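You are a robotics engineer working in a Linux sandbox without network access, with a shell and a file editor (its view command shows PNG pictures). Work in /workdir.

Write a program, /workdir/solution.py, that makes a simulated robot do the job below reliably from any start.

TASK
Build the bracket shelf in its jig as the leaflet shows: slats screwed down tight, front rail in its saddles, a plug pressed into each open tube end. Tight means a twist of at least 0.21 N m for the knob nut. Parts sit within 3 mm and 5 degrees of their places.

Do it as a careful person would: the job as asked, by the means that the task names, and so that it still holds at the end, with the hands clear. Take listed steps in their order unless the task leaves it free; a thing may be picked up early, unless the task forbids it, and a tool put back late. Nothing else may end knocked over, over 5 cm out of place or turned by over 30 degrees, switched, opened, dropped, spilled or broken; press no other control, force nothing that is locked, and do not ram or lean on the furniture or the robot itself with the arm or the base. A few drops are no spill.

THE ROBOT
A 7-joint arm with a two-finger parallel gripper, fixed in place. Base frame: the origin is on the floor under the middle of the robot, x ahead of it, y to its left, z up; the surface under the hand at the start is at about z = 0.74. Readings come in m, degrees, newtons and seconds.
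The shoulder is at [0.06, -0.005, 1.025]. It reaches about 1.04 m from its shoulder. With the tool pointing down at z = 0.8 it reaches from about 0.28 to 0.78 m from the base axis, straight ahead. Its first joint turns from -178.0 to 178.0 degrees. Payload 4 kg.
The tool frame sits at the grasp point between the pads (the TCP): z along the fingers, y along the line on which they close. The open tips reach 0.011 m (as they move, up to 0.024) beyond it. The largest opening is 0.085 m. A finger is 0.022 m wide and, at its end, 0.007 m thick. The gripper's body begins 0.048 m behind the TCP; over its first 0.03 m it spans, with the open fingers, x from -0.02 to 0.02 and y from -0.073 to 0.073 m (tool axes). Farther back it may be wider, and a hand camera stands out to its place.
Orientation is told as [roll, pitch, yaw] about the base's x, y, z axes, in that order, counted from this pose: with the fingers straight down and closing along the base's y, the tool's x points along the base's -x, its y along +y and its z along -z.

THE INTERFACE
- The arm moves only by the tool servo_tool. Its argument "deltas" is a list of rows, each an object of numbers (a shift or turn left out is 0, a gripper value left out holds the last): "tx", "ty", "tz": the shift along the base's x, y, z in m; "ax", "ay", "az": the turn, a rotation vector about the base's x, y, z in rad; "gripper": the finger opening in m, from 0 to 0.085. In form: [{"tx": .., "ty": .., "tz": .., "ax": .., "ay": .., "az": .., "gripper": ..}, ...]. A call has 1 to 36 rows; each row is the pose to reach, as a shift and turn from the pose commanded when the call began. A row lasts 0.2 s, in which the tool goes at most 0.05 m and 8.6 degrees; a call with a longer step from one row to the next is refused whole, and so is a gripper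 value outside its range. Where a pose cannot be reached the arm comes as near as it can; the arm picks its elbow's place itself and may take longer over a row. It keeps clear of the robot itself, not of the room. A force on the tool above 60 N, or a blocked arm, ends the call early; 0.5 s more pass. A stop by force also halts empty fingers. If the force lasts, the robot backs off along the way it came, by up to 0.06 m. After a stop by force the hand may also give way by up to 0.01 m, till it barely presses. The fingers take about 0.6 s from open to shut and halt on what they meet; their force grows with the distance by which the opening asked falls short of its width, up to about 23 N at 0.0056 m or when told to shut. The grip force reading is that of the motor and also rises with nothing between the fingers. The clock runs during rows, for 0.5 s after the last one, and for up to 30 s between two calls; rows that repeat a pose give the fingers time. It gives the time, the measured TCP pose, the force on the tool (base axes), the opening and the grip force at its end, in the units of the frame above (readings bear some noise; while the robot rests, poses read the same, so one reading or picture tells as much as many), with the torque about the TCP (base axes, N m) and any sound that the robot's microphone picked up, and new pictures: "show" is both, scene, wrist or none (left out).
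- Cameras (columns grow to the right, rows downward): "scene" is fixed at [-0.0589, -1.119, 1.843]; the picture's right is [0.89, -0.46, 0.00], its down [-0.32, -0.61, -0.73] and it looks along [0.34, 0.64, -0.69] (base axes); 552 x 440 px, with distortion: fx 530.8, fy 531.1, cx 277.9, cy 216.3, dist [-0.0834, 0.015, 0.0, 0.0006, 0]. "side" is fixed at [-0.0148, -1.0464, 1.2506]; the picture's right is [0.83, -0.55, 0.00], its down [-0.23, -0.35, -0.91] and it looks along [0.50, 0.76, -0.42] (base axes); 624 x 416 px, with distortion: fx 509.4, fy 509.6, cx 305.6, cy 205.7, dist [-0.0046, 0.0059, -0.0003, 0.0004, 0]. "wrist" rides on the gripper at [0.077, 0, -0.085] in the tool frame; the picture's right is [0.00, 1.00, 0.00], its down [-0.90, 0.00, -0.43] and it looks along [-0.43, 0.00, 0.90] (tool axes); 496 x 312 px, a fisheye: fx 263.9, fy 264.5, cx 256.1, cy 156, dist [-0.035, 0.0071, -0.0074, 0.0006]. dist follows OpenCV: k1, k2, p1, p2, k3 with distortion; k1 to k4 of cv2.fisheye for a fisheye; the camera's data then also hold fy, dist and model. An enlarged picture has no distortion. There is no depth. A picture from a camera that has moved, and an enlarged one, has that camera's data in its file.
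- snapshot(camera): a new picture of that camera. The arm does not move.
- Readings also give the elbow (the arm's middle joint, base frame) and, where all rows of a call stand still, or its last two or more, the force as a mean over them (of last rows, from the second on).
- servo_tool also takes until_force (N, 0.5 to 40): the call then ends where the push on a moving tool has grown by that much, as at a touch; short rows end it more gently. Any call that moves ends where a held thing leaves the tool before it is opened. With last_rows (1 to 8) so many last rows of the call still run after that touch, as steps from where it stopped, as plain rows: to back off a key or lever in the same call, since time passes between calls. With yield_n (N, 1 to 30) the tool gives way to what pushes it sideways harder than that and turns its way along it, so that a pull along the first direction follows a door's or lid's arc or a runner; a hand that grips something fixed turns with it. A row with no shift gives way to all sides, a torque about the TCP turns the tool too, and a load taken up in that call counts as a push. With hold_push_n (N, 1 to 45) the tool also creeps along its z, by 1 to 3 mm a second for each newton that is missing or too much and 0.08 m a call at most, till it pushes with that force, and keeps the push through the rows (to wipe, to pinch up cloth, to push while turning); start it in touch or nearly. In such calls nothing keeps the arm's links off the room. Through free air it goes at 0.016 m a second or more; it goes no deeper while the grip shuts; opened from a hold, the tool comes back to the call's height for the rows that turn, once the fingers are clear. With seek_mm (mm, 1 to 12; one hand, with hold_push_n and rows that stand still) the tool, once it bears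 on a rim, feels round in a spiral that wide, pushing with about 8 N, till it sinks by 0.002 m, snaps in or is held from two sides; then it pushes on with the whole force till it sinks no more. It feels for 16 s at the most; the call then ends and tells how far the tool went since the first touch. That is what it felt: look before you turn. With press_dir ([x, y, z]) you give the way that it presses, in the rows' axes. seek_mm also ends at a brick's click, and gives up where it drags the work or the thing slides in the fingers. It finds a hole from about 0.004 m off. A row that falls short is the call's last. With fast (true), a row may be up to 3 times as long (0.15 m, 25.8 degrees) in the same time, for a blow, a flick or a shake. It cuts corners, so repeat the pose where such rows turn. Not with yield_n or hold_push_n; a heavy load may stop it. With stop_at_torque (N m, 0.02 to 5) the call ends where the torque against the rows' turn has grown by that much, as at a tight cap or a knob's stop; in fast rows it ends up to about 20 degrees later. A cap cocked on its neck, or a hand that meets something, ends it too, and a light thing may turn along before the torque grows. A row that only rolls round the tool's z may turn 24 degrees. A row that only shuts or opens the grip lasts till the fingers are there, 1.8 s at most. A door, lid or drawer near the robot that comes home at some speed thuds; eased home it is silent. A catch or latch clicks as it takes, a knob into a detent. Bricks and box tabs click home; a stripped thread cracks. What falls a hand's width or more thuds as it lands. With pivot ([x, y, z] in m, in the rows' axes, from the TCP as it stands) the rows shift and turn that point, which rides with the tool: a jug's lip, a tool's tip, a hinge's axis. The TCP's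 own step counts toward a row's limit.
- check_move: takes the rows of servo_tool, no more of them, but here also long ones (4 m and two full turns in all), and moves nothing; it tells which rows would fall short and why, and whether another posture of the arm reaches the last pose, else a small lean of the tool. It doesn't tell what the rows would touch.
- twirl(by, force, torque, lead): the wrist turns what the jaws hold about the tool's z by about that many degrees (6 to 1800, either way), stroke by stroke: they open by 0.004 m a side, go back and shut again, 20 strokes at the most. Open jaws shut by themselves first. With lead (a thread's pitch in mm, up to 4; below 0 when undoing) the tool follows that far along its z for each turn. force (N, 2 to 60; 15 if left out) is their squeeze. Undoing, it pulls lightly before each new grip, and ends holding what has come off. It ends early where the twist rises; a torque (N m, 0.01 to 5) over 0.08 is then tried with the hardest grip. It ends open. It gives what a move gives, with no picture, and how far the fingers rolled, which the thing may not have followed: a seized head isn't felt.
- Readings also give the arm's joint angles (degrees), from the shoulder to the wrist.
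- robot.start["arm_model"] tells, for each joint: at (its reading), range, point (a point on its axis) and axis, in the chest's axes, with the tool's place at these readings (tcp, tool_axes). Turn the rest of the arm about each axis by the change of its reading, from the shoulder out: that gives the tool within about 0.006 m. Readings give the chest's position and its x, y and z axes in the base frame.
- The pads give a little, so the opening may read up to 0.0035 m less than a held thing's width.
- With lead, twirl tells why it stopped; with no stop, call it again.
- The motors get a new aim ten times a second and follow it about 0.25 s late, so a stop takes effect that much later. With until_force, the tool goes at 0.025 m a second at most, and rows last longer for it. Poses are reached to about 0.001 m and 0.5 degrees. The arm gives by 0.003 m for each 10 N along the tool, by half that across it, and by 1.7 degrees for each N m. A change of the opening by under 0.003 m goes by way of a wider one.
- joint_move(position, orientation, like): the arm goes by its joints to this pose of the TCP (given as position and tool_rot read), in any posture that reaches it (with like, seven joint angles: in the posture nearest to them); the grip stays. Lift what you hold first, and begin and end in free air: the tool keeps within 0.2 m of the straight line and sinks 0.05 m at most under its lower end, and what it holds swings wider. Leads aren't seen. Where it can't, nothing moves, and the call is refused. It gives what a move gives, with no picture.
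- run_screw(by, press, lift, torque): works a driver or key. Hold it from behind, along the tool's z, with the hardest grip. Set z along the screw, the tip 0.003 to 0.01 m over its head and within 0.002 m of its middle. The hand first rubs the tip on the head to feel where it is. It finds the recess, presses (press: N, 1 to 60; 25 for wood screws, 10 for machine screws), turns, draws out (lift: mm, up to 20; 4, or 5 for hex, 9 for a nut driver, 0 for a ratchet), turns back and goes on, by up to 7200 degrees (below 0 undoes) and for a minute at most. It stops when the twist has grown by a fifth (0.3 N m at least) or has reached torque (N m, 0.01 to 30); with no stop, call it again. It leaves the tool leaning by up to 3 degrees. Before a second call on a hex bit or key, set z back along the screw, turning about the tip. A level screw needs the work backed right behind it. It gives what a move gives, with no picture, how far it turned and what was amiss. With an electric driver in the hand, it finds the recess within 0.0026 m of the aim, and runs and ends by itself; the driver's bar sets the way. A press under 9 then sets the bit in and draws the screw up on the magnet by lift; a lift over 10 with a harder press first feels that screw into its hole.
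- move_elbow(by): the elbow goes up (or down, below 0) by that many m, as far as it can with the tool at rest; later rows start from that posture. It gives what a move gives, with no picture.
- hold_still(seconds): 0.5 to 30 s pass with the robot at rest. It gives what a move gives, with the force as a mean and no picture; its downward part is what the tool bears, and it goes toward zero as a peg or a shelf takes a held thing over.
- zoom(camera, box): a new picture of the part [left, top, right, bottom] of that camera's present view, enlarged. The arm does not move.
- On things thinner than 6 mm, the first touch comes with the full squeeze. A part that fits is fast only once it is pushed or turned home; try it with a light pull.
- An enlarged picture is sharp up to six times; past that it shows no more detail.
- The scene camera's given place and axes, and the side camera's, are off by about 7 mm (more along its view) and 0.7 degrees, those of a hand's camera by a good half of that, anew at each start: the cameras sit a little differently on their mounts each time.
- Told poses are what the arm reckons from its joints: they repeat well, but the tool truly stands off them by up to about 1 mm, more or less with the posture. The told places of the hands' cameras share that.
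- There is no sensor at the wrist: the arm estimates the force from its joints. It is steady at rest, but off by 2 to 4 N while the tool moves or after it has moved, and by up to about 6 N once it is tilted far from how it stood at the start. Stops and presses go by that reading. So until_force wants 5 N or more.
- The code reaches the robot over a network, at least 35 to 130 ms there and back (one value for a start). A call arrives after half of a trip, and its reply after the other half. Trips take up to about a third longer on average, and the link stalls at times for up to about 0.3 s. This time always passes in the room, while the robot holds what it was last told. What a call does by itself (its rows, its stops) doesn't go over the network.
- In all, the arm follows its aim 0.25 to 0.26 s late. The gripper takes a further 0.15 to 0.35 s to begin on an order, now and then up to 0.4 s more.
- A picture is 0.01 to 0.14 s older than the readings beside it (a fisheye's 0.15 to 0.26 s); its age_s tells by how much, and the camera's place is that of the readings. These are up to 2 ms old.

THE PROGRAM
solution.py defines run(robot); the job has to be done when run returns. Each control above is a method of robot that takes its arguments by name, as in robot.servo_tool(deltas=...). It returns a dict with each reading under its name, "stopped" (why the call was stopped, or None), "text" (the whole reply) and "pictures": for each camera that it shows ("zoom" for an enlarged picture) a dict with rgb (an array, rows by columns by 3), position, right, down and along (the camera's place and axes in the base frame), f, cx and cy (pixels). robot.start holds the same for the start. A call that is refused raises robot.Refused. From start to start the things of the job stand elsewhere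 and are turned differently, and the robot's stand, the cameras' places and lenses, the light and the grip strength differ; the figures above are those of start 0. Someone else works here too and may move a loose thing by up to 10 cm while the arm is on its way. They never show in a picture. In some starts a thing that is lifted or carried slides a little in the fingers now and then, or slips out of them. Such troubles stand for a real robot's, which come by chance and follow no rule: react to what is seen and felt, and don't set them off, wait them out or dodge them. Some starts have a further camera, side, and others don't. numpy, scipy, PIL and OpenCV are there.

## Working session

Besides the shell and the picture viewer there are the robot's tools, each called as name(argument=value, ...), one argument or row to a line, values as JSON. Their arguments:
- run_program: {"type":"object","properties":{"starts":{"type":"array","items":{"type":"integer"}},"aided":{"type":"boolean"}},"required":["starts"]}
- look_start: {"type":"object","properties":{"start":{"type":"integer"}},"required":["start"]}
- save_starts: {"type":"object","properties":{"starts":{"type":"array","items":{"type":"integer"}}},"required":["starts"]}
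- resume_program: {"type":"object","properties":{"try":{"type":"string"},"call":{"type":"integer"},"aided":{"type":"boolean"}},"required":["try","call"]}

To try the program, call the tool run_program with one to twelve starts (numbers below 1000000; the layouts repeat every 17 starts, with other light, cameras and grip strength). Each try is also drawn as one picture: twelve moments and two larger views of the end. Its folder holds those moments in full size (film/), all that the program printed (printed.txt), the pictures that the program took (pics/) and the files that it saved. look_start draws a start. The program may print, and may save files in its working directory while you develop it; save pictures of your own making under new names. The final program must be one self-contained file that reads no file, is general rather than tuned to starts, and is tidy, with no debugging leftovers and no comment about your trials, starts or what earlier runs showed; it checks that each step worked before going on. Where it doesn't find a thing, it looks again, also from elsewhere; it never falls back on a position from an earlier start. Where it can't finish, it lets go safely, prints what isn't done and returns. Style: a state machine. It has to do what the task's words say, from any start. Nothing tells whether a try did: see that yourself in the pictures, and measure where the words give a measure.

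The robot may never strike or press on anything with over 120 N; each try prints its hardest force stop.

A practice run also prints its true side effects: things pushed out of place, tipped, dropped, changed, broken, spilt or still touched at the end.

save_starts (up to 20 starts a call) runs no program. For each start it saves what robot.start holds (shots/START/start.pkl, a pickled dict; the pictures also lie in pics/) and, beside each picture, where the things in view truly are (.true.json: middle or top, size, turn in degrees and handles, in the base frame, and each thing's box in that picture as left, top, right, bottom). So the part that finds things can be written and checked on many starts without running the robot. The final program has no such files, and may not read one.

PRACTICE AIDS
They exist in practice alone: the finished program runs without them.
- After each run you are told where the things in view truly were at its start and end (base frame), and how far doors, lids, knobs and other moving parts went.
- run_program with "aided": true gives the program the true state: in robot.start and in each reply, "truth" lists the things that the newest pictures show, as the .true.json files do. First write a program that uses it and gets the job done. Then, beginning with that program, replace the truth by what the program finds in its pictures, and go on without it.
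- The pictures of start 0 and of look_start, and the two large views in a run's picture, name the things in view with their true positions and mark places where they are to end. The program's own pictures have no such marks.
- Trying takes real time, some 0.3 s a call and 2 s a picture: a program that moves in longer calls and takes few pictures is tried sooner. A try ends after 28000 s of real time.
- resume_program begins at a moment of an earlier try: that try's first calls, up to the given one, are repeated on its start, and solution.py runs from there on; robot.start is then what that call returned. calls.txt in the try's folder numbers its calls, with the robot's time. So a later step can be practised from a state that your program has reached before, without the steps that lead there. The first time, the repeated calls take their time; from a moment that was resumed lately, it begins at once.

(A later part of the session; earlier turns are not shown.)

View /workdir/pics/m.png

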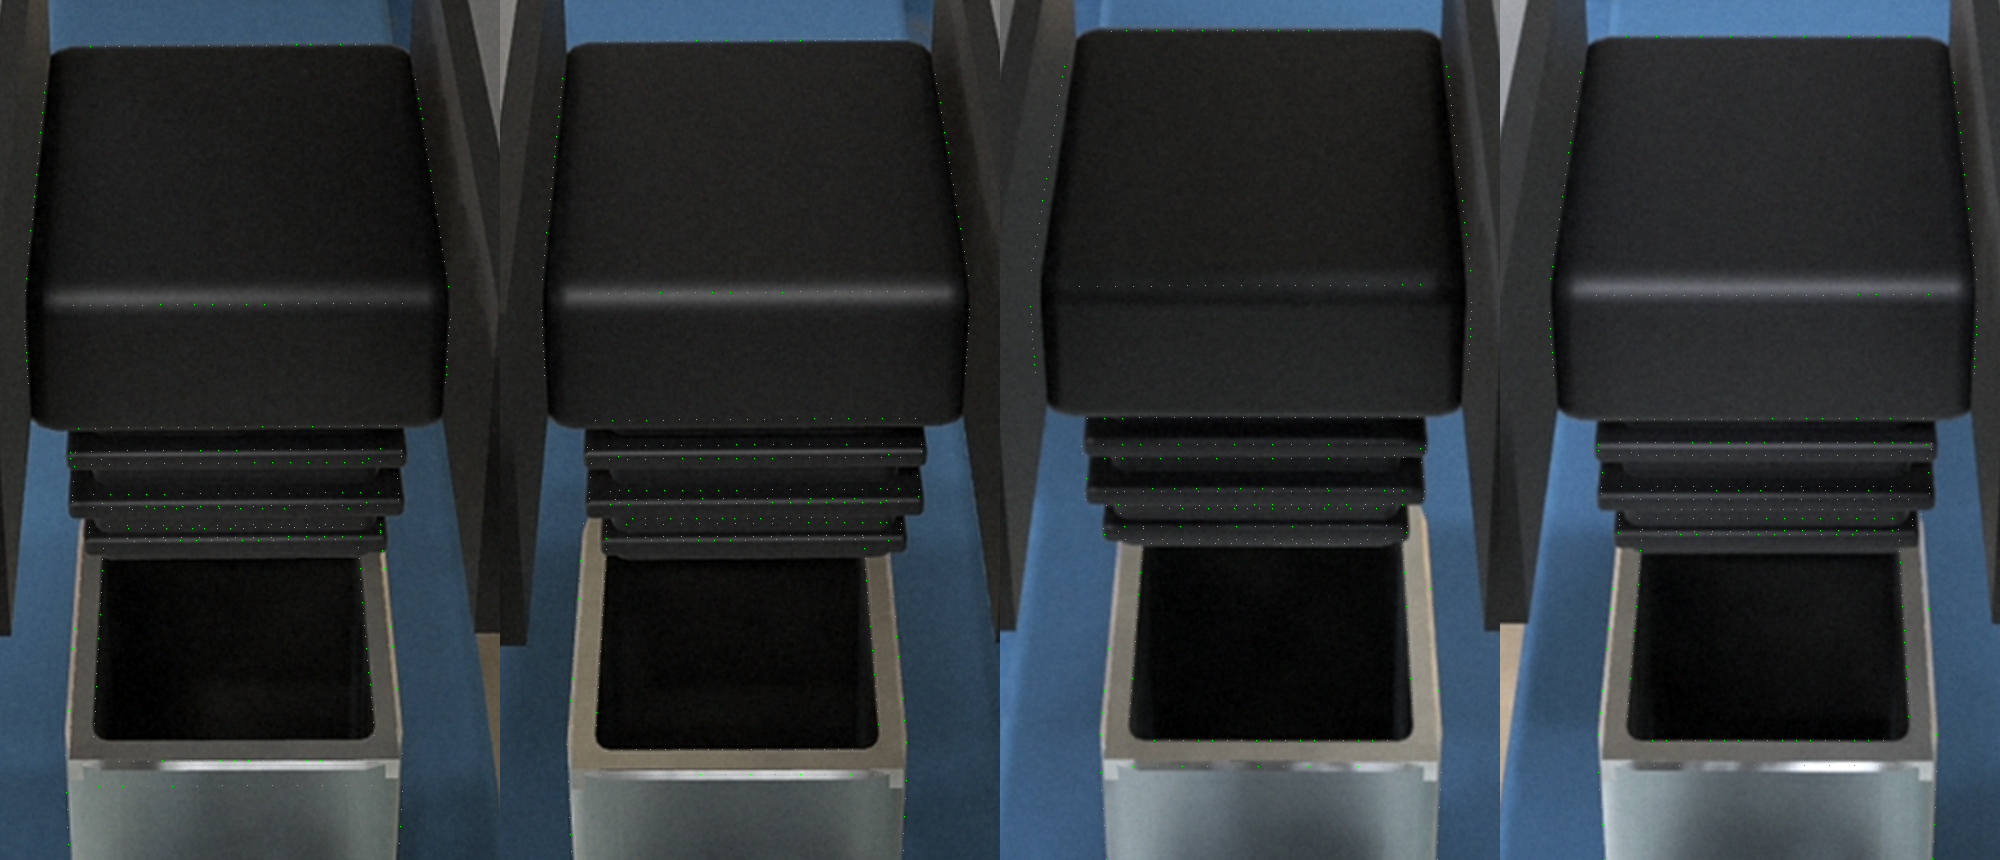

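```bash
cd /workdir; ls; ls src dev; wc -l src/*; cat dev/build.sh
```

```text
__pycache__
dev
old
pics
runs
shots
solution.py
src
start0
dev:
E0.npy
X0.npy
base0.py
build.sh
cal.pkl
dbg.py
e1.py
e2.py
e2lib.py
e3.py
e4.py
e5.py
fit0.py
full.py
g1.py
g2.py
g3.py
g4.py
g5.py
g6.py
g7.py
g8.py
g9.py
h1.py
h2.py
h3.py
h4.py
h5.py
jig0.pkl
jigs.pkl
jigs_true.pkl
lib.py
mk.sh
mont.py
res.py
show.py
state.py
stop.py
t.py
t1.py
t2.py
t3.py
t4.py
t5.py
t6.py
t7.py
t8.py
x1.py
x2.py
x3.py
x4.py
x5.py

src:
a_geometry.py
b_shapes.py
c_arm.py
d_vision.py
e_motion.py
f_bench.py
g_hand.py
h_steps.py
i_machine.py
   83 src/a_geometry.py
  159 src/b_shapes.py
  199 src/c_arm.py
  208 src/d_vision.py
  130 src/e_motion.py
  218 src/f_bench.py
  139 src/g_hand.py
  261 src/h_steps.py
   83 src/i_machine.py
 1480 total
#!/bin/sh
cd /workdir; cat src/[a-z]_*.py > solution.py
for f in "$@"; do cat dev/$f >> solution.py; done
python3 -c "import ast;ast.parse(open('/workdir/solution.py').read())" && wc -l solution.py
```

```bash
cd /workdir; cat src/a_geometry.py src/b_shapes.py src/c_arm.py
```

```text
"""Builds the bracket shelf in its jig, in the order that the leaflet shows.

The hand camera finds the jig and the parts by fitting their shapes to its pictures. Every
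grasp and journey is planned against those shapes, and every step is checked by touch and by
sight before the state machine at the end of this file goes on to the next.
"""
import enum
import itertools

import cv2
import numpy as np
from scipy.spatial.transform import Rotation

MM = 0.001
inv = np.linalg.inv
norm = np.linalg.norm


class Setback(Exception):
    """A step did not go as it should; the message says what was seen or felt."""


# ---------------------------------------------------------------- poses (4 x 4 matrices)

def pose(position=(0, 0, 0), rotation=np.eye(3)):
    result = np.eye(4)
    result[:3, :3], result[:3, 3] = rotation, position
    return result


def shift(x=0.0, y=0.0, z=0.0):
    return pose((x, y, z))


def screw(motion):
    """The pose given by a shift and a rotation vector."""
    return pose(motion[:3], cv2.Rodrigues(np.array(motion[3:], float))[0])


def turn(axis, degrees):
    return screw(np.radians(degrees) * np.eye(6)[3 + "xyz".index(axis)])


def apply(frame, points):
    return np.asarray(points) @ frame[:3, :3].T + frame[:3, 3]


def rotation_between(start, end):
    return Rotation.from_matrix(end[:3, :3] @ start[:3, :3].T).as_rotvec()


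def apart(first, second):
    """The distance and the angle in degrees between two poses."""
    return norm(first[:3, 3] - second[:3, 3]), np.degrees(norm(rotation_between(first, second)))


def between(start, end, step, degrees):
    """Evenly spaced poses on the straight way from start (left out) to end."""
    distance, angle = apart(start, end)
    count = max(1, int(np.ceil(max(distance / step, angle / degrees))))
    way, swing = end[:3, 3] - start[:3, 3], rotation_between(start, end)
    return [pose(start[:3, 3] + share * way, cv2.Rodrigues(share * swing)[0] @ start[:3, :3])
            for share in np.arange(1, count + 1) / count]


def raised(frame, height):
    return shift(z=height) @ frame


def spun(frame, count):
    """A frame in each of so many even turns about its z."""
    return [frame @ turn("z", 360 * k / count) for k in range(count)]


def heading(frame):
    return np.degrees(np.arctan2(frame[1, 0], frame[0, 0]))


def about(point, motion):
    """A motion carried out about a point instead of the origin."""
    return pose(point) @ motion @ pose(-np.asarray(point))


# ---------------------------------------------------------------- shapes (given in mm)

class Shape:
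    """A solid made of boxes, with samples along the edges that a picture can show.

    A box is (x0, x1, y0, y1, z0, z1, edge radius); bars are rounded only along their length.
    An edge sample holds a point, the normals of the two faces that meet there, their rounding,
    and whether it is the rim of a dark hole.
    """

    def __init__(self, boxes, rims=(), spacing=2.0, box_edges=True, bars=False):
        self.boxes = np.array(boxes, float) * MM
        edges = [self._box_edges(spacing * MM, bars)] if box_edges else []
        self.edges = np.vstack(edges + list(rims))

    def _box_edges(self, spacing, bars):
        found = []
        for box, axis, (s1, s2) in itertools.product(self.boxes, range(3), itertools.product((-1, 1), repeat=2)):
            limits, radius = box[:6].reshape(3, 2), box[6]
            a1, a2 = (axis + 1) % 3, (axis + 2) % 3
            low, high = limits[axis]
            margin = min(radius + MM, 0.3 * (high - low))
            rows = np.zeros((max(2, int((high - low) / spacing)), 11))
            rows[:, axis] = np.linspace(low + margin, high - margin, len(rows))
            rows[:, a1], rows[:, a2] = limits[a1, int(s1 > 0)], limits[a2, int(s2 > 0)]
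            rows[:, 3 + a1], rows[:, 6 + a2] = s1, s2
            rows[:, 9] = 0 if bars and axis != np.ptp(limits, axis=1).argmax() else radius
            found.append(rows)
        rows = np.vstack(found)
        point, n1, n2 = rows[:, :3], 0.2 * MM * rows[:, 3:6], 0.2 * MM * rows[:, 6:9]
        covered = [self.distance(point + nudge) < 0 for nudge in (n1 - n2, n2 - n1, n1 + n2)]
        return rows[~np.any(covered, axis=0)]

    def distance(self, points):
        """How far points (in the shape's frame) are outside it."""
        nearest = np.inf
        for box in self.boxes:
            out = np.maximum(box[0:6:2] - points, points - box[1:6:2])
            nearest = np.minimum(nearest, norm(np.maximum(out, 0), axis=-1) + np.minimum(out.max(axis=-1), 0))
        return nearest

    def hides(self, points, eye):
        """Whether the shape stands between each of the points and the eye."""
        way = (eye - points + 1e-12)[:, None]
        low = (self.boxes[:, 0:6:2] - points[:, None]) / way
        high = (self.boxes[:, 1:6:2] - points[:, None]) / way
        enter, leave = np.minimum(low, high).max(axis=2), np.maximum(low, high).min(axis=2)
        return ((enter < leave) & (leave > 0) & (enter < 1)).any(axis=1)

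    def points(self, spacing):
        """Points that fill the shape out to its corners."""
        grids = [np.meshgrid(*[np.linspace(low, high, int((high - low) / spacing) + 2)
                               for low, high in box[:6].reshape(3, 2)]) for box in self.boxes]
        return np.vstack([np.reshape(grid, (3, -1)).T for grid in grids])


def rim(face, outline, normals, radius=0.0, hole=True):
    """Edge samples along an outline (mm) in the xy plane of face, whose z is the surface normal."""
    count = len(outline)
    flat = np.zeros((count, 1))
    return np.c_[apply(face, np.c_[outline * MM, flat]), np.tile(face[:3, 2], (count, 1)),
                 np.c_[normals, flat] @ face[:3, :3].T, flat + radius * MM, flat + hole]


CIRCLE = np.c_[np.cos(np.radians(np.arange(0, 360, 10))), np.sin(np.radians(np.arange(0, 360, 10)))]


def round_hole(face, radius):
    return rim(face, radius * CIRCLE, -CIRCLE)


def round_end(face, radius, rounding=0.0):
    return rim(face, radius * CIRCLE, CIRCLE, rounding, hole=False)


def square_hole(face, half):
    sides = np.repeat([[1, 0], [0, 1], [-1, 0], [0, -1]], 17, axis=0)
    along = np.tile(np.linspace(2 - half, half - 2, 17), 4)[:, None]
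    return rim(face, half * sides + along * sides[:, ::-1], -sides)


def mirrored(box):
    """A box and its mirror image in the xz plane."""
    return [box, (*box[:2], -box[3], -box[2], *box[4:])]


def star_rims():
    """The upper and lower edge of a knob's five-lobed head."""
    angles = np.radians(np.arange(0, 360, 4))
    outline = (14.4 + 1.6 * np.cos(5 * angles))[:, None] * np.c_[np.cos(angles), np.sin(angles)]
    along = np.roll(outline, -1, axis=0) - np.roll(outline, 1, axis=0)
    normals = np.c_[along[:, 1], -along[:, 0]] / norm(along, axis=1)[:, None]
    return [rim(face, outline, normals, 2.8, hole=False)
            for face in (shift(z=21 * MM), shift(z=11 * MM) @ turn("x", 180))]


# The jig's frame is on the bench top, midway between its sockets; x points away from the robot.
JIG = Shape([(-200, 45, -150, 150, 0, 12, 1.5)] + [box for half in (
    (-182, -160.5, 82, 138, 12, 187, 1.5), (-182, -160.5, 82, 97, 187, 202, 1.5),
    (-182, -160.5, 123, 138, 187, 202, 1.5), (13, 39.5, 82, 138, 12, 152, 1.5),
    (-28.3, -13.5, 82, 138, 12, 34, 2), (-13.5, 13, 82, 97, 12, 34, 2),
    (-13.5, 13, 123, 138, 12, 34, 2)) for box in mirrored(half)], spacing=5)

# A bracket's frame is under the foot of its upright; its arm points along -x.
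STUDS_X, SADDLE_X, ARM_TOP = (-55 * MM, -135 * MM), -203.5 * MM, 200 * MM
UPRIGHT_END = shift(z=ARM_TOP)
ARM_END = shift(x=-237.5 * MM, z=187.5 * MM) @ turn("y", -90)
BRACKET = Shape([(-12.5, 12.5, -12.5, 12.5, 0, 200, 1.5), (-237.5, -12.5, -12.5, 12.5, 175, 200, 1.5),
                 (-58, -52, -3, 3, 200, 228, 2.9), (-138, -132, -3, 3, 200, 228, 2.9),
                 (-189, -185, -10, 10, 200, 213, 0.3), (-222, -218, -10, 10, 200, 213, 0.3)],
                [square_hole(UPRIGHT_END, 10.5), square_hole(ARM_END, 10.5)], bars=True)
STUD = Shape([(-3, 3, -3, 3, 0, 27, 2.9)], [round_end(shift(z=27 * MM), 3), round_end(shift(z=28 * MM), 2)], spacing=0.8, bars=True)

# Slat and rail lie along x with their frame under their middle.
SLAT = Shape([(-150, 150, -27.5, 27.5, 0, 15, 1.0)],
             [round_hole(shift(x=x * MM, z=15 * MM), 4.25) for x in (-110, 110)], spacing=3)
RAIL_ENDS = [shift(x=side * 139 * MM, z=12.5 * MM) @ turn("y", side * 90) for side in (1, -1)]
RAIL = Shape([(-139, 139, -12.5, 12.5, 0, 25, 1.5)], [square_hole(end, 10.5) for end in RAIL_ENDS], bars=True)

# A plug's frame is under its cap, where the tube's end comes to lie; a knob's is under its hub.
PLUG = Shape([(-12.5, 12.5, -12.5, 12.5, 0, 11, 2), (-8.5, 8.5, -8.5, 8.5, -14, 0, 1)]
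             + [(-half, half, -half, half, z - 1.3, z, 0.3) for half, z in ((10.2, -3.3), (10.2, -7.1), (9.3, -11))], spacing=1.2)
KNOB = Shape([(-11, 11, -11, 11, 11, 20, 0), (-7, 7, -7, 7, 0.5, 11, 0)],
             star_rims() + [round_hole(shift(z=20.3 * MM), 2.9), round_end(turn("x", 180), 10, 1)], box_edges=False)

# In the jig's frame: the bench with the walls at its left and back, and the free bench top.
BENCH = Shape([(-320, 390, -600, 600, -50, 0, 0)], spacing=500)
WALLS = Shape([(-900, 500, 600, 700, -500, 900, 0), (390, 500, -900, 700, -500, 900, 0)], spacing=500)
BENCH_AREA = (-0.315, 0.30, -0.595, 0.595)

# The leaflet's board leans back from its lower edge.
LEAFLET = Shape([(0, 4, -210, 210, 0, 297, 0)], spacing=10)
LEAFLET_LEAN = turn("y", 28)
LEAFLET_FOOT = Shape([(0, 40, -210, 210, 0, 1, 0)], spacing=500)

# The piece of the holder round one plug, and the room that is kept clear until the bench has been seen.
PEDESTAL = Shape([(-32, 32, -32, 32, -21, 0, 0)], spacing=500)
UNSEEN = Shape([(-320, 390, -600, 600, 0, 250, 0)], spacing=500)


class Thing:
    """A shape at a place."""

    def __init__(self, shape, place):
        self.shape, self.place = shape, place

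    @property
    def corners(self):
        return apply(self.place, self.shape.points(1))

    @property
    def middle(self):
        return (self.corners.min(axis=0) + self.corners.max(axis=0)) / 2

    def gap(self, points):
        """How near some points come to it."""
        return self.shape.distance(apply(inv(self.place), points)).min()


# ---------------------------------------------------------------- the arm's geometry

UPPER_ARM, FOREARM, HAND = 0.4208, 0.3143, 0.3095
DOWN = turn("x", 180)               # fingers down, camera towards +x
LEVEL_READING = turn("y", 180)      # the tool when its orientation reads zero
MOUNT = pose((0.077, 0, -0.085), np.array([[0, 1, 0], [-0.9026, 0, -0.4305], [-0.4305, 0, 0.9026]]).T)


def fingertip(opening):
    """How far the fingertips reach beyond the TCP."""
    return np.sqrt(0.05715 ** 2 - (opening / 2 - 0.0065) ** 2) - 0.0334


def hand_shape(opening):
    """Fingers, linkage and palm in the tool's frame."""
    side, tip = opening / 2 / MM, fingertip(opening) / MM
    halves = [(-11, 11, side, side + 7, tip - 38, tip, 0), (-9, 9, side + 7, side + 14, tip - 44, tip - 6, 0),
              (-15, 15, side, side + 30, tip - 56, tip - 38, 0), (-20, 20, side, 62 + side / 4, -48, tip - 60, 0),
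              (-20, 20, 0, 62 + side / 4, -95, -48, 0)]
    return Shape([box for half in halves for box in mirrored(half)], spacing=200)


def pad_edges(opening):
    """The far edge and the tip of each finger's pad, as the hand camera sees them."""
    tip = fingertip(opening) / MM
    outline = np.r_[np.c_[np.full(28, -11), np.linspace(tip - 33, tip - 6, 28)], np.c_[np.linspace(-6, 6, 20), np.full(20, tip)]]
    normals = np.repeat([[-1, 0], [0, 1]], [28, 20], axis=0)
    return Shape([(-20, 20, -60, 60, -95, -60, 0)],
                 [rim(shift(y=side * opening / 2) @ turn("x", side * 90), outline * [1, side], normals * [1, side], hole=False)
                  for side in (1, -1)], box_edges=False)


def hand_balls(opening):
    """Balls (x, y, z, radius) that fill the whole hand with its camera and wrist."""
    fingers = hand_shape(opening).points(0.014)
    balls = [(0, 0, z, 38) for z in range(-125, -260, -18)] + [(0, 0, -280, 44), (0, 0, -310, 50)]
    balls += [(x, y, -100, 18) for x in (-16, 16) for y in (-16, 16)]
    balls += [(-44, y, z, 14) for y in (-9, 9) for z in (-92, -110)]
    balls += [(82, y, -100, 18) for y in (-6, 6)] + [(55, 0, -112, 10)]
    balls += [(58, y, -150, 21) for y in (-30, -10, 10, 30)]
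    return np.vstack([np.c_[fingers, np.zeros(len(fingers))], np.array(balls) * MM])


def _rotations(axis, angles):
    return Rotation.from_rotvec(np.outer(angles, np.eye(3)["xyz".index(axis)])).as_matrix()


class Kinematics:
    """Joint angles (degrees) and poses of the tool, each from the other."""

    FLIP = np.diag([-1.0, -1.0, 1.0])
    SWIVELS = np.radians(np.arange(-90, 91, 6.0))[:, None]

    def __init__(self, start):
        model = start["arm_model"]
        chest = pose(start["chest position"], np.array(start["chest axes"]).T)
        self.points = apply(chest, model["point"])
        self.axes = np.array(model["axis"]) @ chest[:3, :3].T
        self.axes /= norm(self.axes, axis=1)[:, None]
        self.readings, self.limits = np.array(model["at"]), np.array(model["range"])
        self.tool = chest @ pose(model["tcp"], Rotation.from_matrix(np.array(model["tool_axes"]).T).as_matrix())
        self.shoulder = np.r_[self.points[0, :2], self.points[1, 2]]

    def forward(self, joints):
        """The tool's poses and the elbow's places for rows of joint angles."""
        changes = np.radians(np.atleast_2d(joints) - self.readings)
        frames = [np.tile(np.eye(4), (len(changes), 1, 1))]
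        for point, axis, change in zip(self.points, self.axes, changes.T):
            step = frames[0].copy()
            step[:, :3, :3] = Rotation.from_rotvec(np.outer(change, axis)).as_matrix()
            step[:, :3, 3] = point - step[:, :3, :3] @ point
            frames.append(frames[-1] @ step)
        return frames[-1] @ self.tool, (frames[3] @ np.r_[self.points[3], 1])[:, :3]

    def refine(self, joints, tool):
        """The joint angles nearest to the given ones that reach a pose exactly."""
        for _ in range(4):
            tools, _ = self.forward(joints + np.vstack([np.zeros(7), 0.1 * np.eye(7)]))
            misses = np.array([np.r_[tool[:3, 3] - t[:3, 3], 0.3 * rotation_between(t, tool)] for t in tools])
            slope = (misses[0] - misses[1:]).T / 0.1
            joints = joints + slope.T @ np.linalg.solve(slope @ slope.T + 2e-8 * np.eye(6), misses[0])
        return joints

    def postures(self, tool):
        """Joint angles that about reach a pose, for each swivel of the elbow and either bend of the wrist."""
        line = tool[:3, 3] - HAND * tool[:3, 2] - self.shoulder
        reach = norm(line)
        if not 0.2 < reach < UPPER_ARM + FOREARM - 0.006:
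            return None
        ahead = line / reach
        side = np.cross(ahead, [0, 0, 1]) / np.hypot(*ahead[:2])
        lift = np.arccos((UPPER_ARM ** 2 + reach ** 2 - FOREARM ** 2) / (2 * UPPER_ARM * reach))
        out = np.cos(self.SWIVELS) * np.cross(side, ahead) + np.sin(self.SWIVELS) * side
        upper_way = np.cos(lift) * ahead + np.sin(lift) * out
        sense = np.where(upper_way[:, :2] @ ahead[:2] < 0, -1, 1)
        q1 = np.arctan2(sense * upper_way[:, 1], sense * upper_way[:, 0])
        q2 = sense * np.arccos(upper_way[:, 2])
        upper = _rotations("z", q1) @ _rotations("y", q2)
        fore = np.einsum("nji,nj->ni", upper, (line - UPPER_ARM * upper_way) / FOREARM)
        q3, q4 = -np.arctan2(fore[:, 1], fore[:, 0]), np.arccos(np.clip(fore[:, 2], -1, 1))
        lower = upper @ _rotations("z", -q3) @ _rotations("y", q4)
        wrist = lower.transpose(0, 2, 1) @ tool[:3, :3] @ self.FLIP
        return np.degrees(np.vstack([
            np.c_[q1, q2, q3, q4, -np.arctan2(bend * wrist[:, 1, 2], bend * wrist[:, 0, 2]),
                  bend * np.arccos(np.clip(wrist[:, 2, 2], -1, 1)),
                  -np.arctan2(bend * wrist[:, 2, 1], -bend * wrist[:, 2, 0])] for bend in (1, -1)]))

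    def margins(self, joints):
        return np.minimum(joints - self.limits[:, 0], self.limits[:, 1] - joints)


class Planner:
    """Chooses postures and ways that keep the arm and what it holds clear of the things about it."""

    TRAVEL_MARGIN = 0.02

    def __init__(self, start):
        self.kinematics = Kinematics(start)
        self.body = Thing(Shape([(-50, 50, -50, 50, -290, 60, 0), (-220, 110, -140, 140, -400, -270, 0)], spacing=500),
                          pose(self.kinematics.shoulder))
        self.random = np.random.default_rng(0)

    @staticmethod
    def gaps(centres, radii, things):
        """For each row of balls, how near they come to the things."""
        gap = np.full(len(centres), np.inf)
        for thing in things:
            gap = np.minimum(gap, (thing.shape.distance(apply(inv(thing.place), centres)) - radii).min(axis=1))
        return gap

    def hand_gap(self, tools, balls, things):
        """For each pose of the tool, how near the balls that ride with it come to the things."""
        tools = np.asarray(tools)
        centres = balls[:, :3] @ tools[:, :3, :3].transpose(0, 2, 1) + tools[:, None, :3, 3]
        return self.gaps(centres, balls[:, 3], [*things, self.body])

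    def arm_gap(self, joints, balls, things):
        """For each posture, how near the arm's links come to the things, or the hand to the upper arm."""
        tools, elbows = self.kinematics.forward(joints)
        shoulder, wrists = self.kinematics.shoulder, tools[:, :3, 3] - HAND * tools[:, :3, 2]
        share = np.linspace(0, 1, 9)[:, None]
        fore = elbows[:, None] + share * (wrists - elbows)[:, None]
        upper = shoulder + share * (elbows - shoulder)[:, None]
        riding = balls[balls[:, 2] > -0.2][::3]
        centres = riding[:, :3] @ tools[:, :3, :3].transpose(0, 2, 1) + tools[:, None, :3, 3]
        own = (norm(centres[:, :, None] - upper[:, None], axis=3).min(axis=2) - riding[:, 3] - 0.05).min(axis=1)
        return np.minimum(self.gaps(np.hstack([fore, upper]), 0.052, things), own)

    def posture(self, tools, near, balls, things):
        """The cost and the best posture at the first of some poses from which the arm can follow the rest."""
        options = [self.kinematics.postures(tool) for tool in tools]
        if any(option is None for option in options):
            return np.inf, None
        options = np.array(options)
        margins = self.kinematics.margins(options).min(axis=0)
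        smooth = np.abs(np.diff(options, axis=0, prepend=options[:1]))[..., [1, 3, 5]].max(axis=(0, 2)) < 60
        smooth &= np.ptp(options[..., 6], axis=0) < 180
        swivel = np.abs(np.degrees(np.tile(self.kinematics.SWIVELS[:, 0], 2)))
        costs = (np.clip(22 - margins, 0, None) ** 2).sum(axis=1) / 12 + 0.25 * swivel + 25 * (options[0, :, 5] < 0)
        costs += 0.15 * np.abs(options[0] - near).max(axis=1) + 0.3 * np.clip(np.abs(options[0, :, 4]) - 90, 0, None)
        costs[(margins.min(axis=1) < 4) | ~smooth] = np.inf
        for index in np.argsort(costs)[:12]:
            if np.isfinite(costs[index]) and self.arm_gap(options[:, index], balls, things).min() > self.TRAVEL_MARGIN:
                return costs[index], self.kinematics.refine(options[0, index], tools[0])
        return np.inf, None

    def route(self, start, goal, balls, things):
        """Postures to pass, each on a straight line of the joints from the last, or None."""
        def gap(joints):
            tools, _ = self.kinematics.forward(joints)
            return np.minimum(self.hand_gap(tools, balls, things), self.arm_gap(joints, balls, things))

        start_gap, goal_gap = gap([start, goal])

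        def free(first, second):
            line = np.linspace(first, second, int(np.abs(second - first).max() / 2) + 3)
            allowed = np.minimum(start_gap - 0.003 + 0.001 * np.abs(line - start).max(axis=1),
                                 goal_gap - 0.003 + 0.001 * np.abs(line - goal).max(axis=1))
            needed = np.minimum(allowed, self.TRAVEL_MARGIN)
            return all((gap(line[part]) >= needed[part]).all() for part in (slice(2, None, 6), slice(None)))

        for vias in self._detours(start, goal):
            path = [start, *vias, goal]
            if all(self.kinematics.margins(via).min() > 3 for via in vias) and all(map(free, path, path[1:])):
                return path[1:]
        return None

    def _detours(self, start, goal):
        """Postures to try on the way: none, then with the arm raised ever higher, then at random."""
        raising = np.array([0, -1, 0, 0, 0, 0, 0])
        yield []
        for height in (8, 16, 26, 38):
            yield [(start + goal) / 2 + height * raising]
            yield [start + height * raising, goal + height * raising]
        for spread in np.linspace(5, 40, 300):
            yield [start + self.random.uniform(low, high, 7) * (goal - start) + self.random.normal(0.5 * spread * raising, spread / 2)
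                   for low, high in ((0, 0.5), (0.5, 1))]
```

```bash
cd /workdir; cat src/d_vision.py src/e_motion.py
```

```text
# ---------------------------------------------------------------- seeing

OPPONENTS = np.array([[1 / 3, 1 / 3, 1 / 3], [1.5, -1.5, 0], [0, 1.5, -1.5]], np.float32)
BRIGHTER, WARMER, LESS_RED = np.array([1, 0, 0.0]), np.array([0, 0.7, 0.7]), np.array([0.3, -0.9, 0.3])


class View:
    """A picture with the place of its camera, and the hand that shows in it."""

    def __init__(self, picture, camera, hand=None):
        self.picture, self.camera, self.hand = picture, camera, hand
        self.rgb = cv2.GaussianBlur(picture["rgb"].astype(np.float32), (0, 0), 0.7)
        self.colours = self.rgb @ OPPONENTS.T
        self.focal = np.array([picture["f"], picture.get("fy", picture["f"])])

    def pixels(self, points, camera=None):
        local = apply(inv(self.camera if camera is None else camera), points)
        flat = local[..., :2] / np.maximum(local[..., 2:], 1e-3)
        radius = np.maximum(norm(flat, axis=-1, keepdims=True), 1e-9)
        if self.picture.get("model") == "fisheye":
            angle = np.minimum(np.arctan(radius), 1.3)
            flat = flat / radius * angle * np.polyval([*self.picture["dist"][::-1], 1], angle ** 2)
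        elif "dist" in self.picture:
            flat = flat * np.polyval([*self.picture["dist"][1::-1], 1], np.minimum(radius, 1) ** 2)
        return flat * self.focal + [self.picture["cx"], self.picture["cy"]]

    def shows(self, points, things=()):
        """Whether points are in the picture and not behind the hand or one of the things."""
        pixels = self.pixels(points)
        shown = (pixels > 3).all(axis=1) & (pixels < np.array(self.rgb.shape[1::-1]) - 4).all(axis=1)
        for thing in filter(None, (self.hand, *things)):
            local = inv(thing.place)
            shown[shown] = ~thing.shape.hides(apply(local, points[shown]), apply(local, self.camera[:3, 3]))
        return shown

    @staticmethod
    def sample(image, pixels):
        return cv2.remap(image, pixels.astype(np.float32), None, cv2.INTER_LINEAR, borderMode=cv2.BORDER_REPLICATE)

    def edges_near(self, pixels, normals, reach, tones):
        """How far along its normal each pixel's best edge lies, and how strong that is.

        A tone is the change of colour expected across the edge; with a zero tone any change counts.
        """
        steps = np.arange(-int(reach) - 2, int(reach) + 2.1, 0.5)
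        line = pixels[:, None] + steps[:, None] * normals[:, None]
        along = normals[:, None, ::-1] * [-1, 1]
        profile = np.mean([self.sample(self.colours, line + k * along) for k in range(-2, 3)], axis=0)
        change, steps = profile[:, 2:] - profile[:, :-2], steps[1:-1]
        slope = np.where(tones.any(axis=1)[:, None], np.einsum("nsc,nc->ns", change, tones), norm(change, axis=2))
        middle = slope[:, 1:-1]
        peaks = np.where((middle >= slope[:, 2:]) & (middle > slope[:, :-2]), np.maximum(middle, 0), 0)
        best = (peaks * np.exp(-0.5 * (steps[1:-1] / reach) ** 2)).argmax(axis=1)
        rows = np.arange(len(pixels))
        before, peak, after = slope[rows, best], slope[rows, best + 1], slope[rows, best + 2]
        fraction = np.clip(0.25 * (before - after) / np.minimum(before - 2 * peak + after, -1e-6), -0.25, 0.25)
        return steps[best + 1] + fraction, peaks[rows, best]


class Match:
    """The edges of a shape at a place, paired with the edges found near them in one view."""

    def __init__(self, view, shape, place, reach, tone, things):
        eye = apply(inv(place), view.camera[:3, 3])
        edges = shape.edges
        point, n1, n2, radius, hole = edges[:, :3], edges[:, 3:6], edges[:, 6:9], edges[:, 9:10], edges[:, 10] > 0
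        way = (eye - point) / norm(eye - point, axis=1)[:, None]
        face1, face2 = (n1 * way).sum(axis=1)[:, None], (n2 * way).sum(axis=1)[:, None]
        outline = ((face1 > 0) != (face2 > 0))[:, 0]
        normal = np.where(outline[:, None], n1 * np.abs(face2) + n2 * np.abs(face1), n1 + n2)
        normal /= norm(normal, axis=1)[:, None]
        contour = point + radius * (normal - n1 - n2)
        seen = np.where(hole, face1[:, 0] > 0.2, np.maximum(face1, face2)[:, 0] > 0)
        seen[seen] = ~shape.hides((point + 0.3 * MM * (n1 + n2))[seen], eye)
        seen[seen] = view.shows(apply(place, contour[seen]), things)

        self.view, self.points, self.count, self.index = view, contour[seen], int(seen.sum()), seen
        if not self.count:
            return
        n1, n2, hole, outline = n1[seen], n2[seen], hole[seen], outline[seen]
        pixels = view.pixels(apply(place, self.points))
        along = view.pixels(apply(place, self.points + MM * np.cross(n1, n2))) - pixels
        outward = view.pixels(apply(place, self.points + MM * np.where(hole[:, None], n2, normal[seen]))) - pixels
        self.normals = along[:, ::-1] * [-1, 1] / np.maximum(norm(along, axis=1), 1e-6)[:, None]
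        self.normals *= np.where((self.normals * outward).sum(axis=1) < 0, -1, 1)[:, None]
        self.scale = view.focal[0] / np.median(norm(eye - self.points, axis=1))
        tones = np.where(hole[:, None], -BRIGHTER, outline[:, None] * tone)
        offsets, strength = view.edges_near(pixels, self.normals, max(2.0, reach * self.scale), tones)
        self.found = pixels + offsets[:, None] * self.normals
        self.importance = np.where(hole, 2.0, np.where(outline, 1.0, 0.3))
        self.clear = np.clip((strength - 1.5) / 5, 0, 1)

    def misses(self, place, camera=None):
        return ((self.view.pixels(apply(place, self.points), camera) - self.found) * self.normals).sum(axis=1)


def fit(views, shape, place, doubt, reaches, tone=np.zeros(3), things=(), axes=None, mount_doubt=None):
    """Moves a shape from a guessed place onto its edges in the views.

    doubt is how far the guess may be off along and about the given axes or its own (mm, degrees);
    reaches are how far (mm) edges are sought, round by round. With mount_doubt the cameras are also
    corrected, all alike. Gives the place, the share of edges that agree, and that correction.
    """
    spread = np.r_[doubt, np.zeros(6) if mount_doubt is None else mount_doubt] * np.tile(np.repeat([MM, np.pi / 180], 3), 2)
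    free = np.flatnonzero(spread)
    told, axes = [view.camera for view in views], place if axes is None else axes

    def unpack(values):
        motion = np.zeros(12)
        motion[free] = values * spread[free]
        return axes @ screw(motion[:6]) @ inv(axes) @ place, screw(motion[6:])

    def misses(values):
        moved, mount = unpack(values)
        return np.concatenate([match.misses(moved, camera @ mount) for match, camera in matches])

    values = np.zeros(len(free))
    for reach in reaches:
        moved, mount = unpack(values)
        for view, camera in zip(views, told):
            view.camera = camera @ mount
        matches = [(Match(view, shape, moved, reach * MM, tone, things), camera) for view, camera in zip(views, told)]
        matches = [pair for pair in matches if pair[0].count > 10]
        if not matches:
            return place, 0.0, np.eye(4)
        importance, clear, scale = (np.concatenate([np.broadcast_to(getattr(match, name), match.count) for match, _ in matches])
                                    for name in ("importance", "clear", "scale"))
        softness = np.maximum(0.6, reach * MM * scale / 4)
        slope = np.array([misses(values + 0.01 * step) - misses(values) for step in np.eye(len(free))]).reshape(len(free), len(clear)).T / 0.01
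        for _ in range(6):
            miss = misses(values)
            weight = 0.1 * importance * clear / (softness ** 2 + miss ** 2)
            values = values - np.linalg.solve(slope.T * weight @ slope + np.eye(len(free)), slope.T @ (weight * miss) + values)
    agree = np.abs(misses(values)) < 0.8 + 0.5 * MM * scale
    moved, mount = unpack(values)
    for view, camera in zip(views, told):
        view.camera = camera @ mount
    return moved, (importance * clear * agree).sum() / importance.sum(), mount


def ramp(values, low, high):
    """-1 at low and +1 at high."""
    return np.clip(2 * (values - low) / (high - low) - 1, -1, 1)


def tints(rgb):
    """Brightness, redness and yellowness on log scales."""
    logs = np.log(rgb + 8)
    return np.stack([logs.mean(axis=-1), logs[..., 0] - logs[..., 1], logs[..., 1] - logs[..., 2]], axis=-1)


class Plan:
    """Views laid together into a map of tints, seen from above, at a height over a frame's floor."""

    def __init__(self, views, frame, area, height, cell, things=()):
        self.frame, self.cell = frame, cell
        self.xs, self.ys = np.arange(area[0], area[1], cell), np.arange(area[2], area[3], cell)
        points = apply(frame, np.stack(np.meshgrid(self.xs, self.ys, height, indexing="ij"), axis=-1).reshape(-1, 3))
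        size = len(self.xs), len(self.ys)
        total, weights = np.zeros((*size, 3)), np.zeros((*size, 1))
        for view in views:
            weight = view.shows(points, things) / (norm(points[:, :2] - view.camera[:2, 3], axis=1) + 0.1) ** 6
            total += weight.reshape(weights.shape) * tints(view.sample(view.rgb, view.pixels(points).reshape(*size, 2)))
            weights += weight.reshape(weights.shape)
        self.seen, self.tints = weights[..., 0] > 0, total / np.maximum(weights, 1e-9)

    def search(self, cue, shape, rest, turns, band=0.006):
        """The likeliest places of a shape that lies as rest says, with their scores, best first.

        cue tells from a tint how much it is the shape's (-1 to 1). A score is near 1 where the
        shape's footprint is filled with that tint and the tint ends there.
        """
        corners = apply(rest, shape.points(1))
        size = int((norm(corners[:, :2], axis=1).max() + 2 * band) / self.cell) + 1
        steps, levels = np.arange(-size, size + 1) * self.cell, np.linspace(*np.percentile(corners[:, 2], [0, 100]), 7)
        distance = shape.distance(apply(inv(rest), np.stack(np.meshgrid(steps, steps, levels, indexing="ij"), axis=-1))).min(axis=2)
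        inside, outside = distance <= 1e-6, (distance > band) & (distance < 2 * band)
        kernel = (0.6 * inside / inside.sum() - 0.4 * outside / outside.sum()).astype(np.float32)
        evidence = (self.seen * cue(self.tints)).astype(np.float32)
        scores, angles = np.full(evidence.shape, -np.inf), np.zeros(evidence.shape)
        for angle in turns:
            turned = cv2.warpAffine(kernel, cv2.getRotationMatrix2D((size, size), float(angle), 1), kernel.shape)
            score = cv2.filter2D(evidence, -1, turned, borderType=cv2.BORDER_CONSTANT)
            angles[score > scores], scores = angle, np.maximum(scores, score)
        peaks = np.argwhere((scores >= cv2.dilate(scores, np.ones((9, 9)))) & (scores > 0.2))
        found = [(scores[i, j], self.frame @ shift(self.xs[i], self.ys[j]) @ turn("z", angles[i, j]) @ rest) for i, j in peaks]
        return sorted(found, key=lambda pair: -pair[0])[:40]


def cover(view, evidence, shape, place):
    """Slides and turns a shape on its plane until its silhouette takes in the most evidence; gives that sum and the place."""
    corners = shape.points(1).reshape(-1, 8, 3)

    def taken_in(trial):
        mask = np.zeros(evidence.shape, np.uint8)
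        for pixels in view.pixels(apply(trial, corners)):
            cv2.fillConvexPoly(mask, cv2.convexHull((16 * pixels).astype(np.int32)), 1, shift=4)
        return evidence[mask > 0].sum()

    best, middle = (taken_in(place), place), corners.mean(axis=(0, 1))
    for size in np.repeat([4, 2, 1, 0.5], 3):
        steps = [screw(size * np.array([4 * MM * x, 4 * MM * y, 0, 0, 0, 0.025 * spin]))
                 for x, y, spin in itertools.product((-1, 0, 1), repeat=3)]
        best = max(((taken_in(trial), trial) for trial in (best[1] @ about(middle, step) for step in steps)),
                   key=lambda pair: pair[0])
    return best


# ---------------------------------------------------------------- moving

class Arm:
    """The robot's controls in terms of poses; keeps track of the pose commanded and of what is held."""

    def __init__(self, robot):
        self.robot, self.planner = robot, Planner(robot.start)
        self.reading = robot.start
        self.aim = self.tool
        self.held = self.grasp = None       # the thing in the fingers, and the tool's pose in its frame
        self.lens, self.mount_error = robot.start["pictures"]["wrist"], np.eye(4)
        self.camera_offsets, self.heard = [], ""

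    @property
    def tool(self):
        turned = Rotation.from_euler("xyz", self.reading["tool_rot"], degrees=True).as_matrix()
        return pose(self.reading["position"], turned) @ LEVEL_READING

    @property
    def joints(self):
        return np.array(self.reading["joint angles"])

    @property
    def opening(self):
        return self.reading["gripper_width"]

    def balls(self, opening=None):
        """The balls that fill the hand and what it holds."""
        balls = hand_balls(self.opening if opening is None else opening)
        if self.held is None:
            return balls
        load = apply(inv(self.grasp), self.held.shape.points(0.025))
        return np.vstack([balls, np.c_[load, np.zeros(len(load))]])

    def call(self, control, **arguments):
        try:
            reply = getattr(self.robot, control)(**arguments)
        except self.robot.Refused as refusal:
            raise Setback(f"{control} was refused: {refusal}") from None
        if "position" in reply:
            self.reading = reply
        self.heard += " ".join(line for line in reply["text"].splitlines() if line.startswith("heard"))
        return reply

    def follow(self, poses, **options):
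        """Sends poses as rows; tells whether the tool went all the way."""
        opening = options.pop("opening", None)
        for first in range(0, len(poses), 36):
            part = poses[first:first + 36]
            rows = [dict(zip(("tx", "ty", "tz", "ax", "ay", "az"),
                             np.r_[tool[:3, 3] - self.aim[:3, 3], rotation_between(self.aim, tool)].tolist()))
                    for tool in part]
            if opening is not None:
                rows = [dict(row, gripper=float(opening)) for row in rows]
            reply = self.call("servo_tool", deltas=rows, **options)
            if reply["stopped"] or "short" in reply["text"]:
                self.aim = self.tool
                return False
            self.aim = part[-1]
        return True

    def line(self, goal, step=0.025, rest=0):
        """Goes straight to a pose through free air."""
        if not self.follow(between(self.aim, goal, step, 6) + [goal] * rest):
            raise Setback(f"a move ended early: {self.reading['stopped'] or 'out of reach'}")

    def settle(self, goal):
        """Goes to a pose and takes out what the arm falls short of it."""
        self.line(goal, step=0.01, rest=1)
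        distance, angle = apart(self.tool, goal)
        if distance > MM or angle > 0.4:
            self.aim = self.tool
            self.line(goal, rest=1)

    def feel(self, goal, force, step=0.005):
        """Goes straight towards a pose until it meets that force; tells whether it did."""
        return not self.follow(between(self.aim, goal, step, 3), until_force=force)

    def short_of(self, goal, way):
        """How far the tool stands before a pose, along a direction."""
        return (goal[:3, 3] - self.tool[:3, 3]) @ way

    def open_to(self, opening):
        self.follow([self.aim], opening=opening)

    def travel(self, goal, joints, things):
        """Goes by the joints to a pose and posture, around the things."""
        kinematics = self.planner.kinematics
        route = self.planner.route(self.joints, joints, self.balls(), things)
        if route is None:
            raise Setback("there is no free way for the arm")
        legs = [leg for start, end in zip([self.joints, *route], route)
                for leg in np.linspace(start, end, int(np.abs(end - start).max() / 75) + 2)[1:]]
        for leg in legs:
            tool = goal if leg is legs[-1] else kinematics.forward(leg)[0][0]
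            angles = Rotation.from_matrix((tool @ LEVEL_READING)[:3, :3]).as_euler("xyz", degrees=True)
            reply = self.call("joint_move", position=tool[:3, 3].tolist(), orientation=angles.tolist(), like=leg.tolist())
            self.aim = self.tool if reply["stopped"] else tool
            if reply["stopped"]:
                raise Setback(f"a journey ended early: {reply['stopped']}")

    def look(self, points=None):
        """A view from the hand: enlarged to take in some points, or else the whole picture."""
        self.follow([self.aim])
        if points is None:
            picture = self.call("snapshot", camera="wrist")["pictures"]["wrist"]
        else:
            whole = View(self.lens, self.tool @ MOUNT @ self.mount_error)
            pixels, size = whole.pixels(np.asarray(points)), np.array(whole.rgb.shape[1::-1])
            half = np.minimum(max(np.ptp(pixels, axis=0).max() / 2 + 8, 42), size / 2 - 1)
            middle = np.clip((pixels.min(axis=0) + pixels.max(axis=0)) / 2, half, size - half)
            box = np.r_[middle - half, middle + half].round().astype(int).tolist()
            picture = self.call("zoom", camera="wrist", box=box)["pictures"]["zoom"]
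        camera = camera_place(picture)
        self.camera_offsets.append(camera[:3, 3] - (self.tool @ MOUNT)[:3, 3])
        camera = pose(-np.median(self.camera_offsets, axis=0)) @ camera
        self.aim = camera @ inv(MOUNT)
        return View(picture, camera @ self.mount_error, Thing(hand_shape(self.opening + 2 * MM), self.aim))


def camera_place(picture):
    axes = np.array([picture["right"], picture["down"], picture["along"]]).T
    return pose(picture["position"], Rotation.from_matrix(axes).as_matrix())


def viewpoint(target, distance, yaw, lean=0.0):
    """The tool's pose that has the camera look at a point (in target's frame) from above, its top towards yaw."""
    return target @ turn("z", yaw) @ turn("y", lean) @ shift(z=distance) @ turn("z", -90) @ DOWN @ inv(MOUNT)
```

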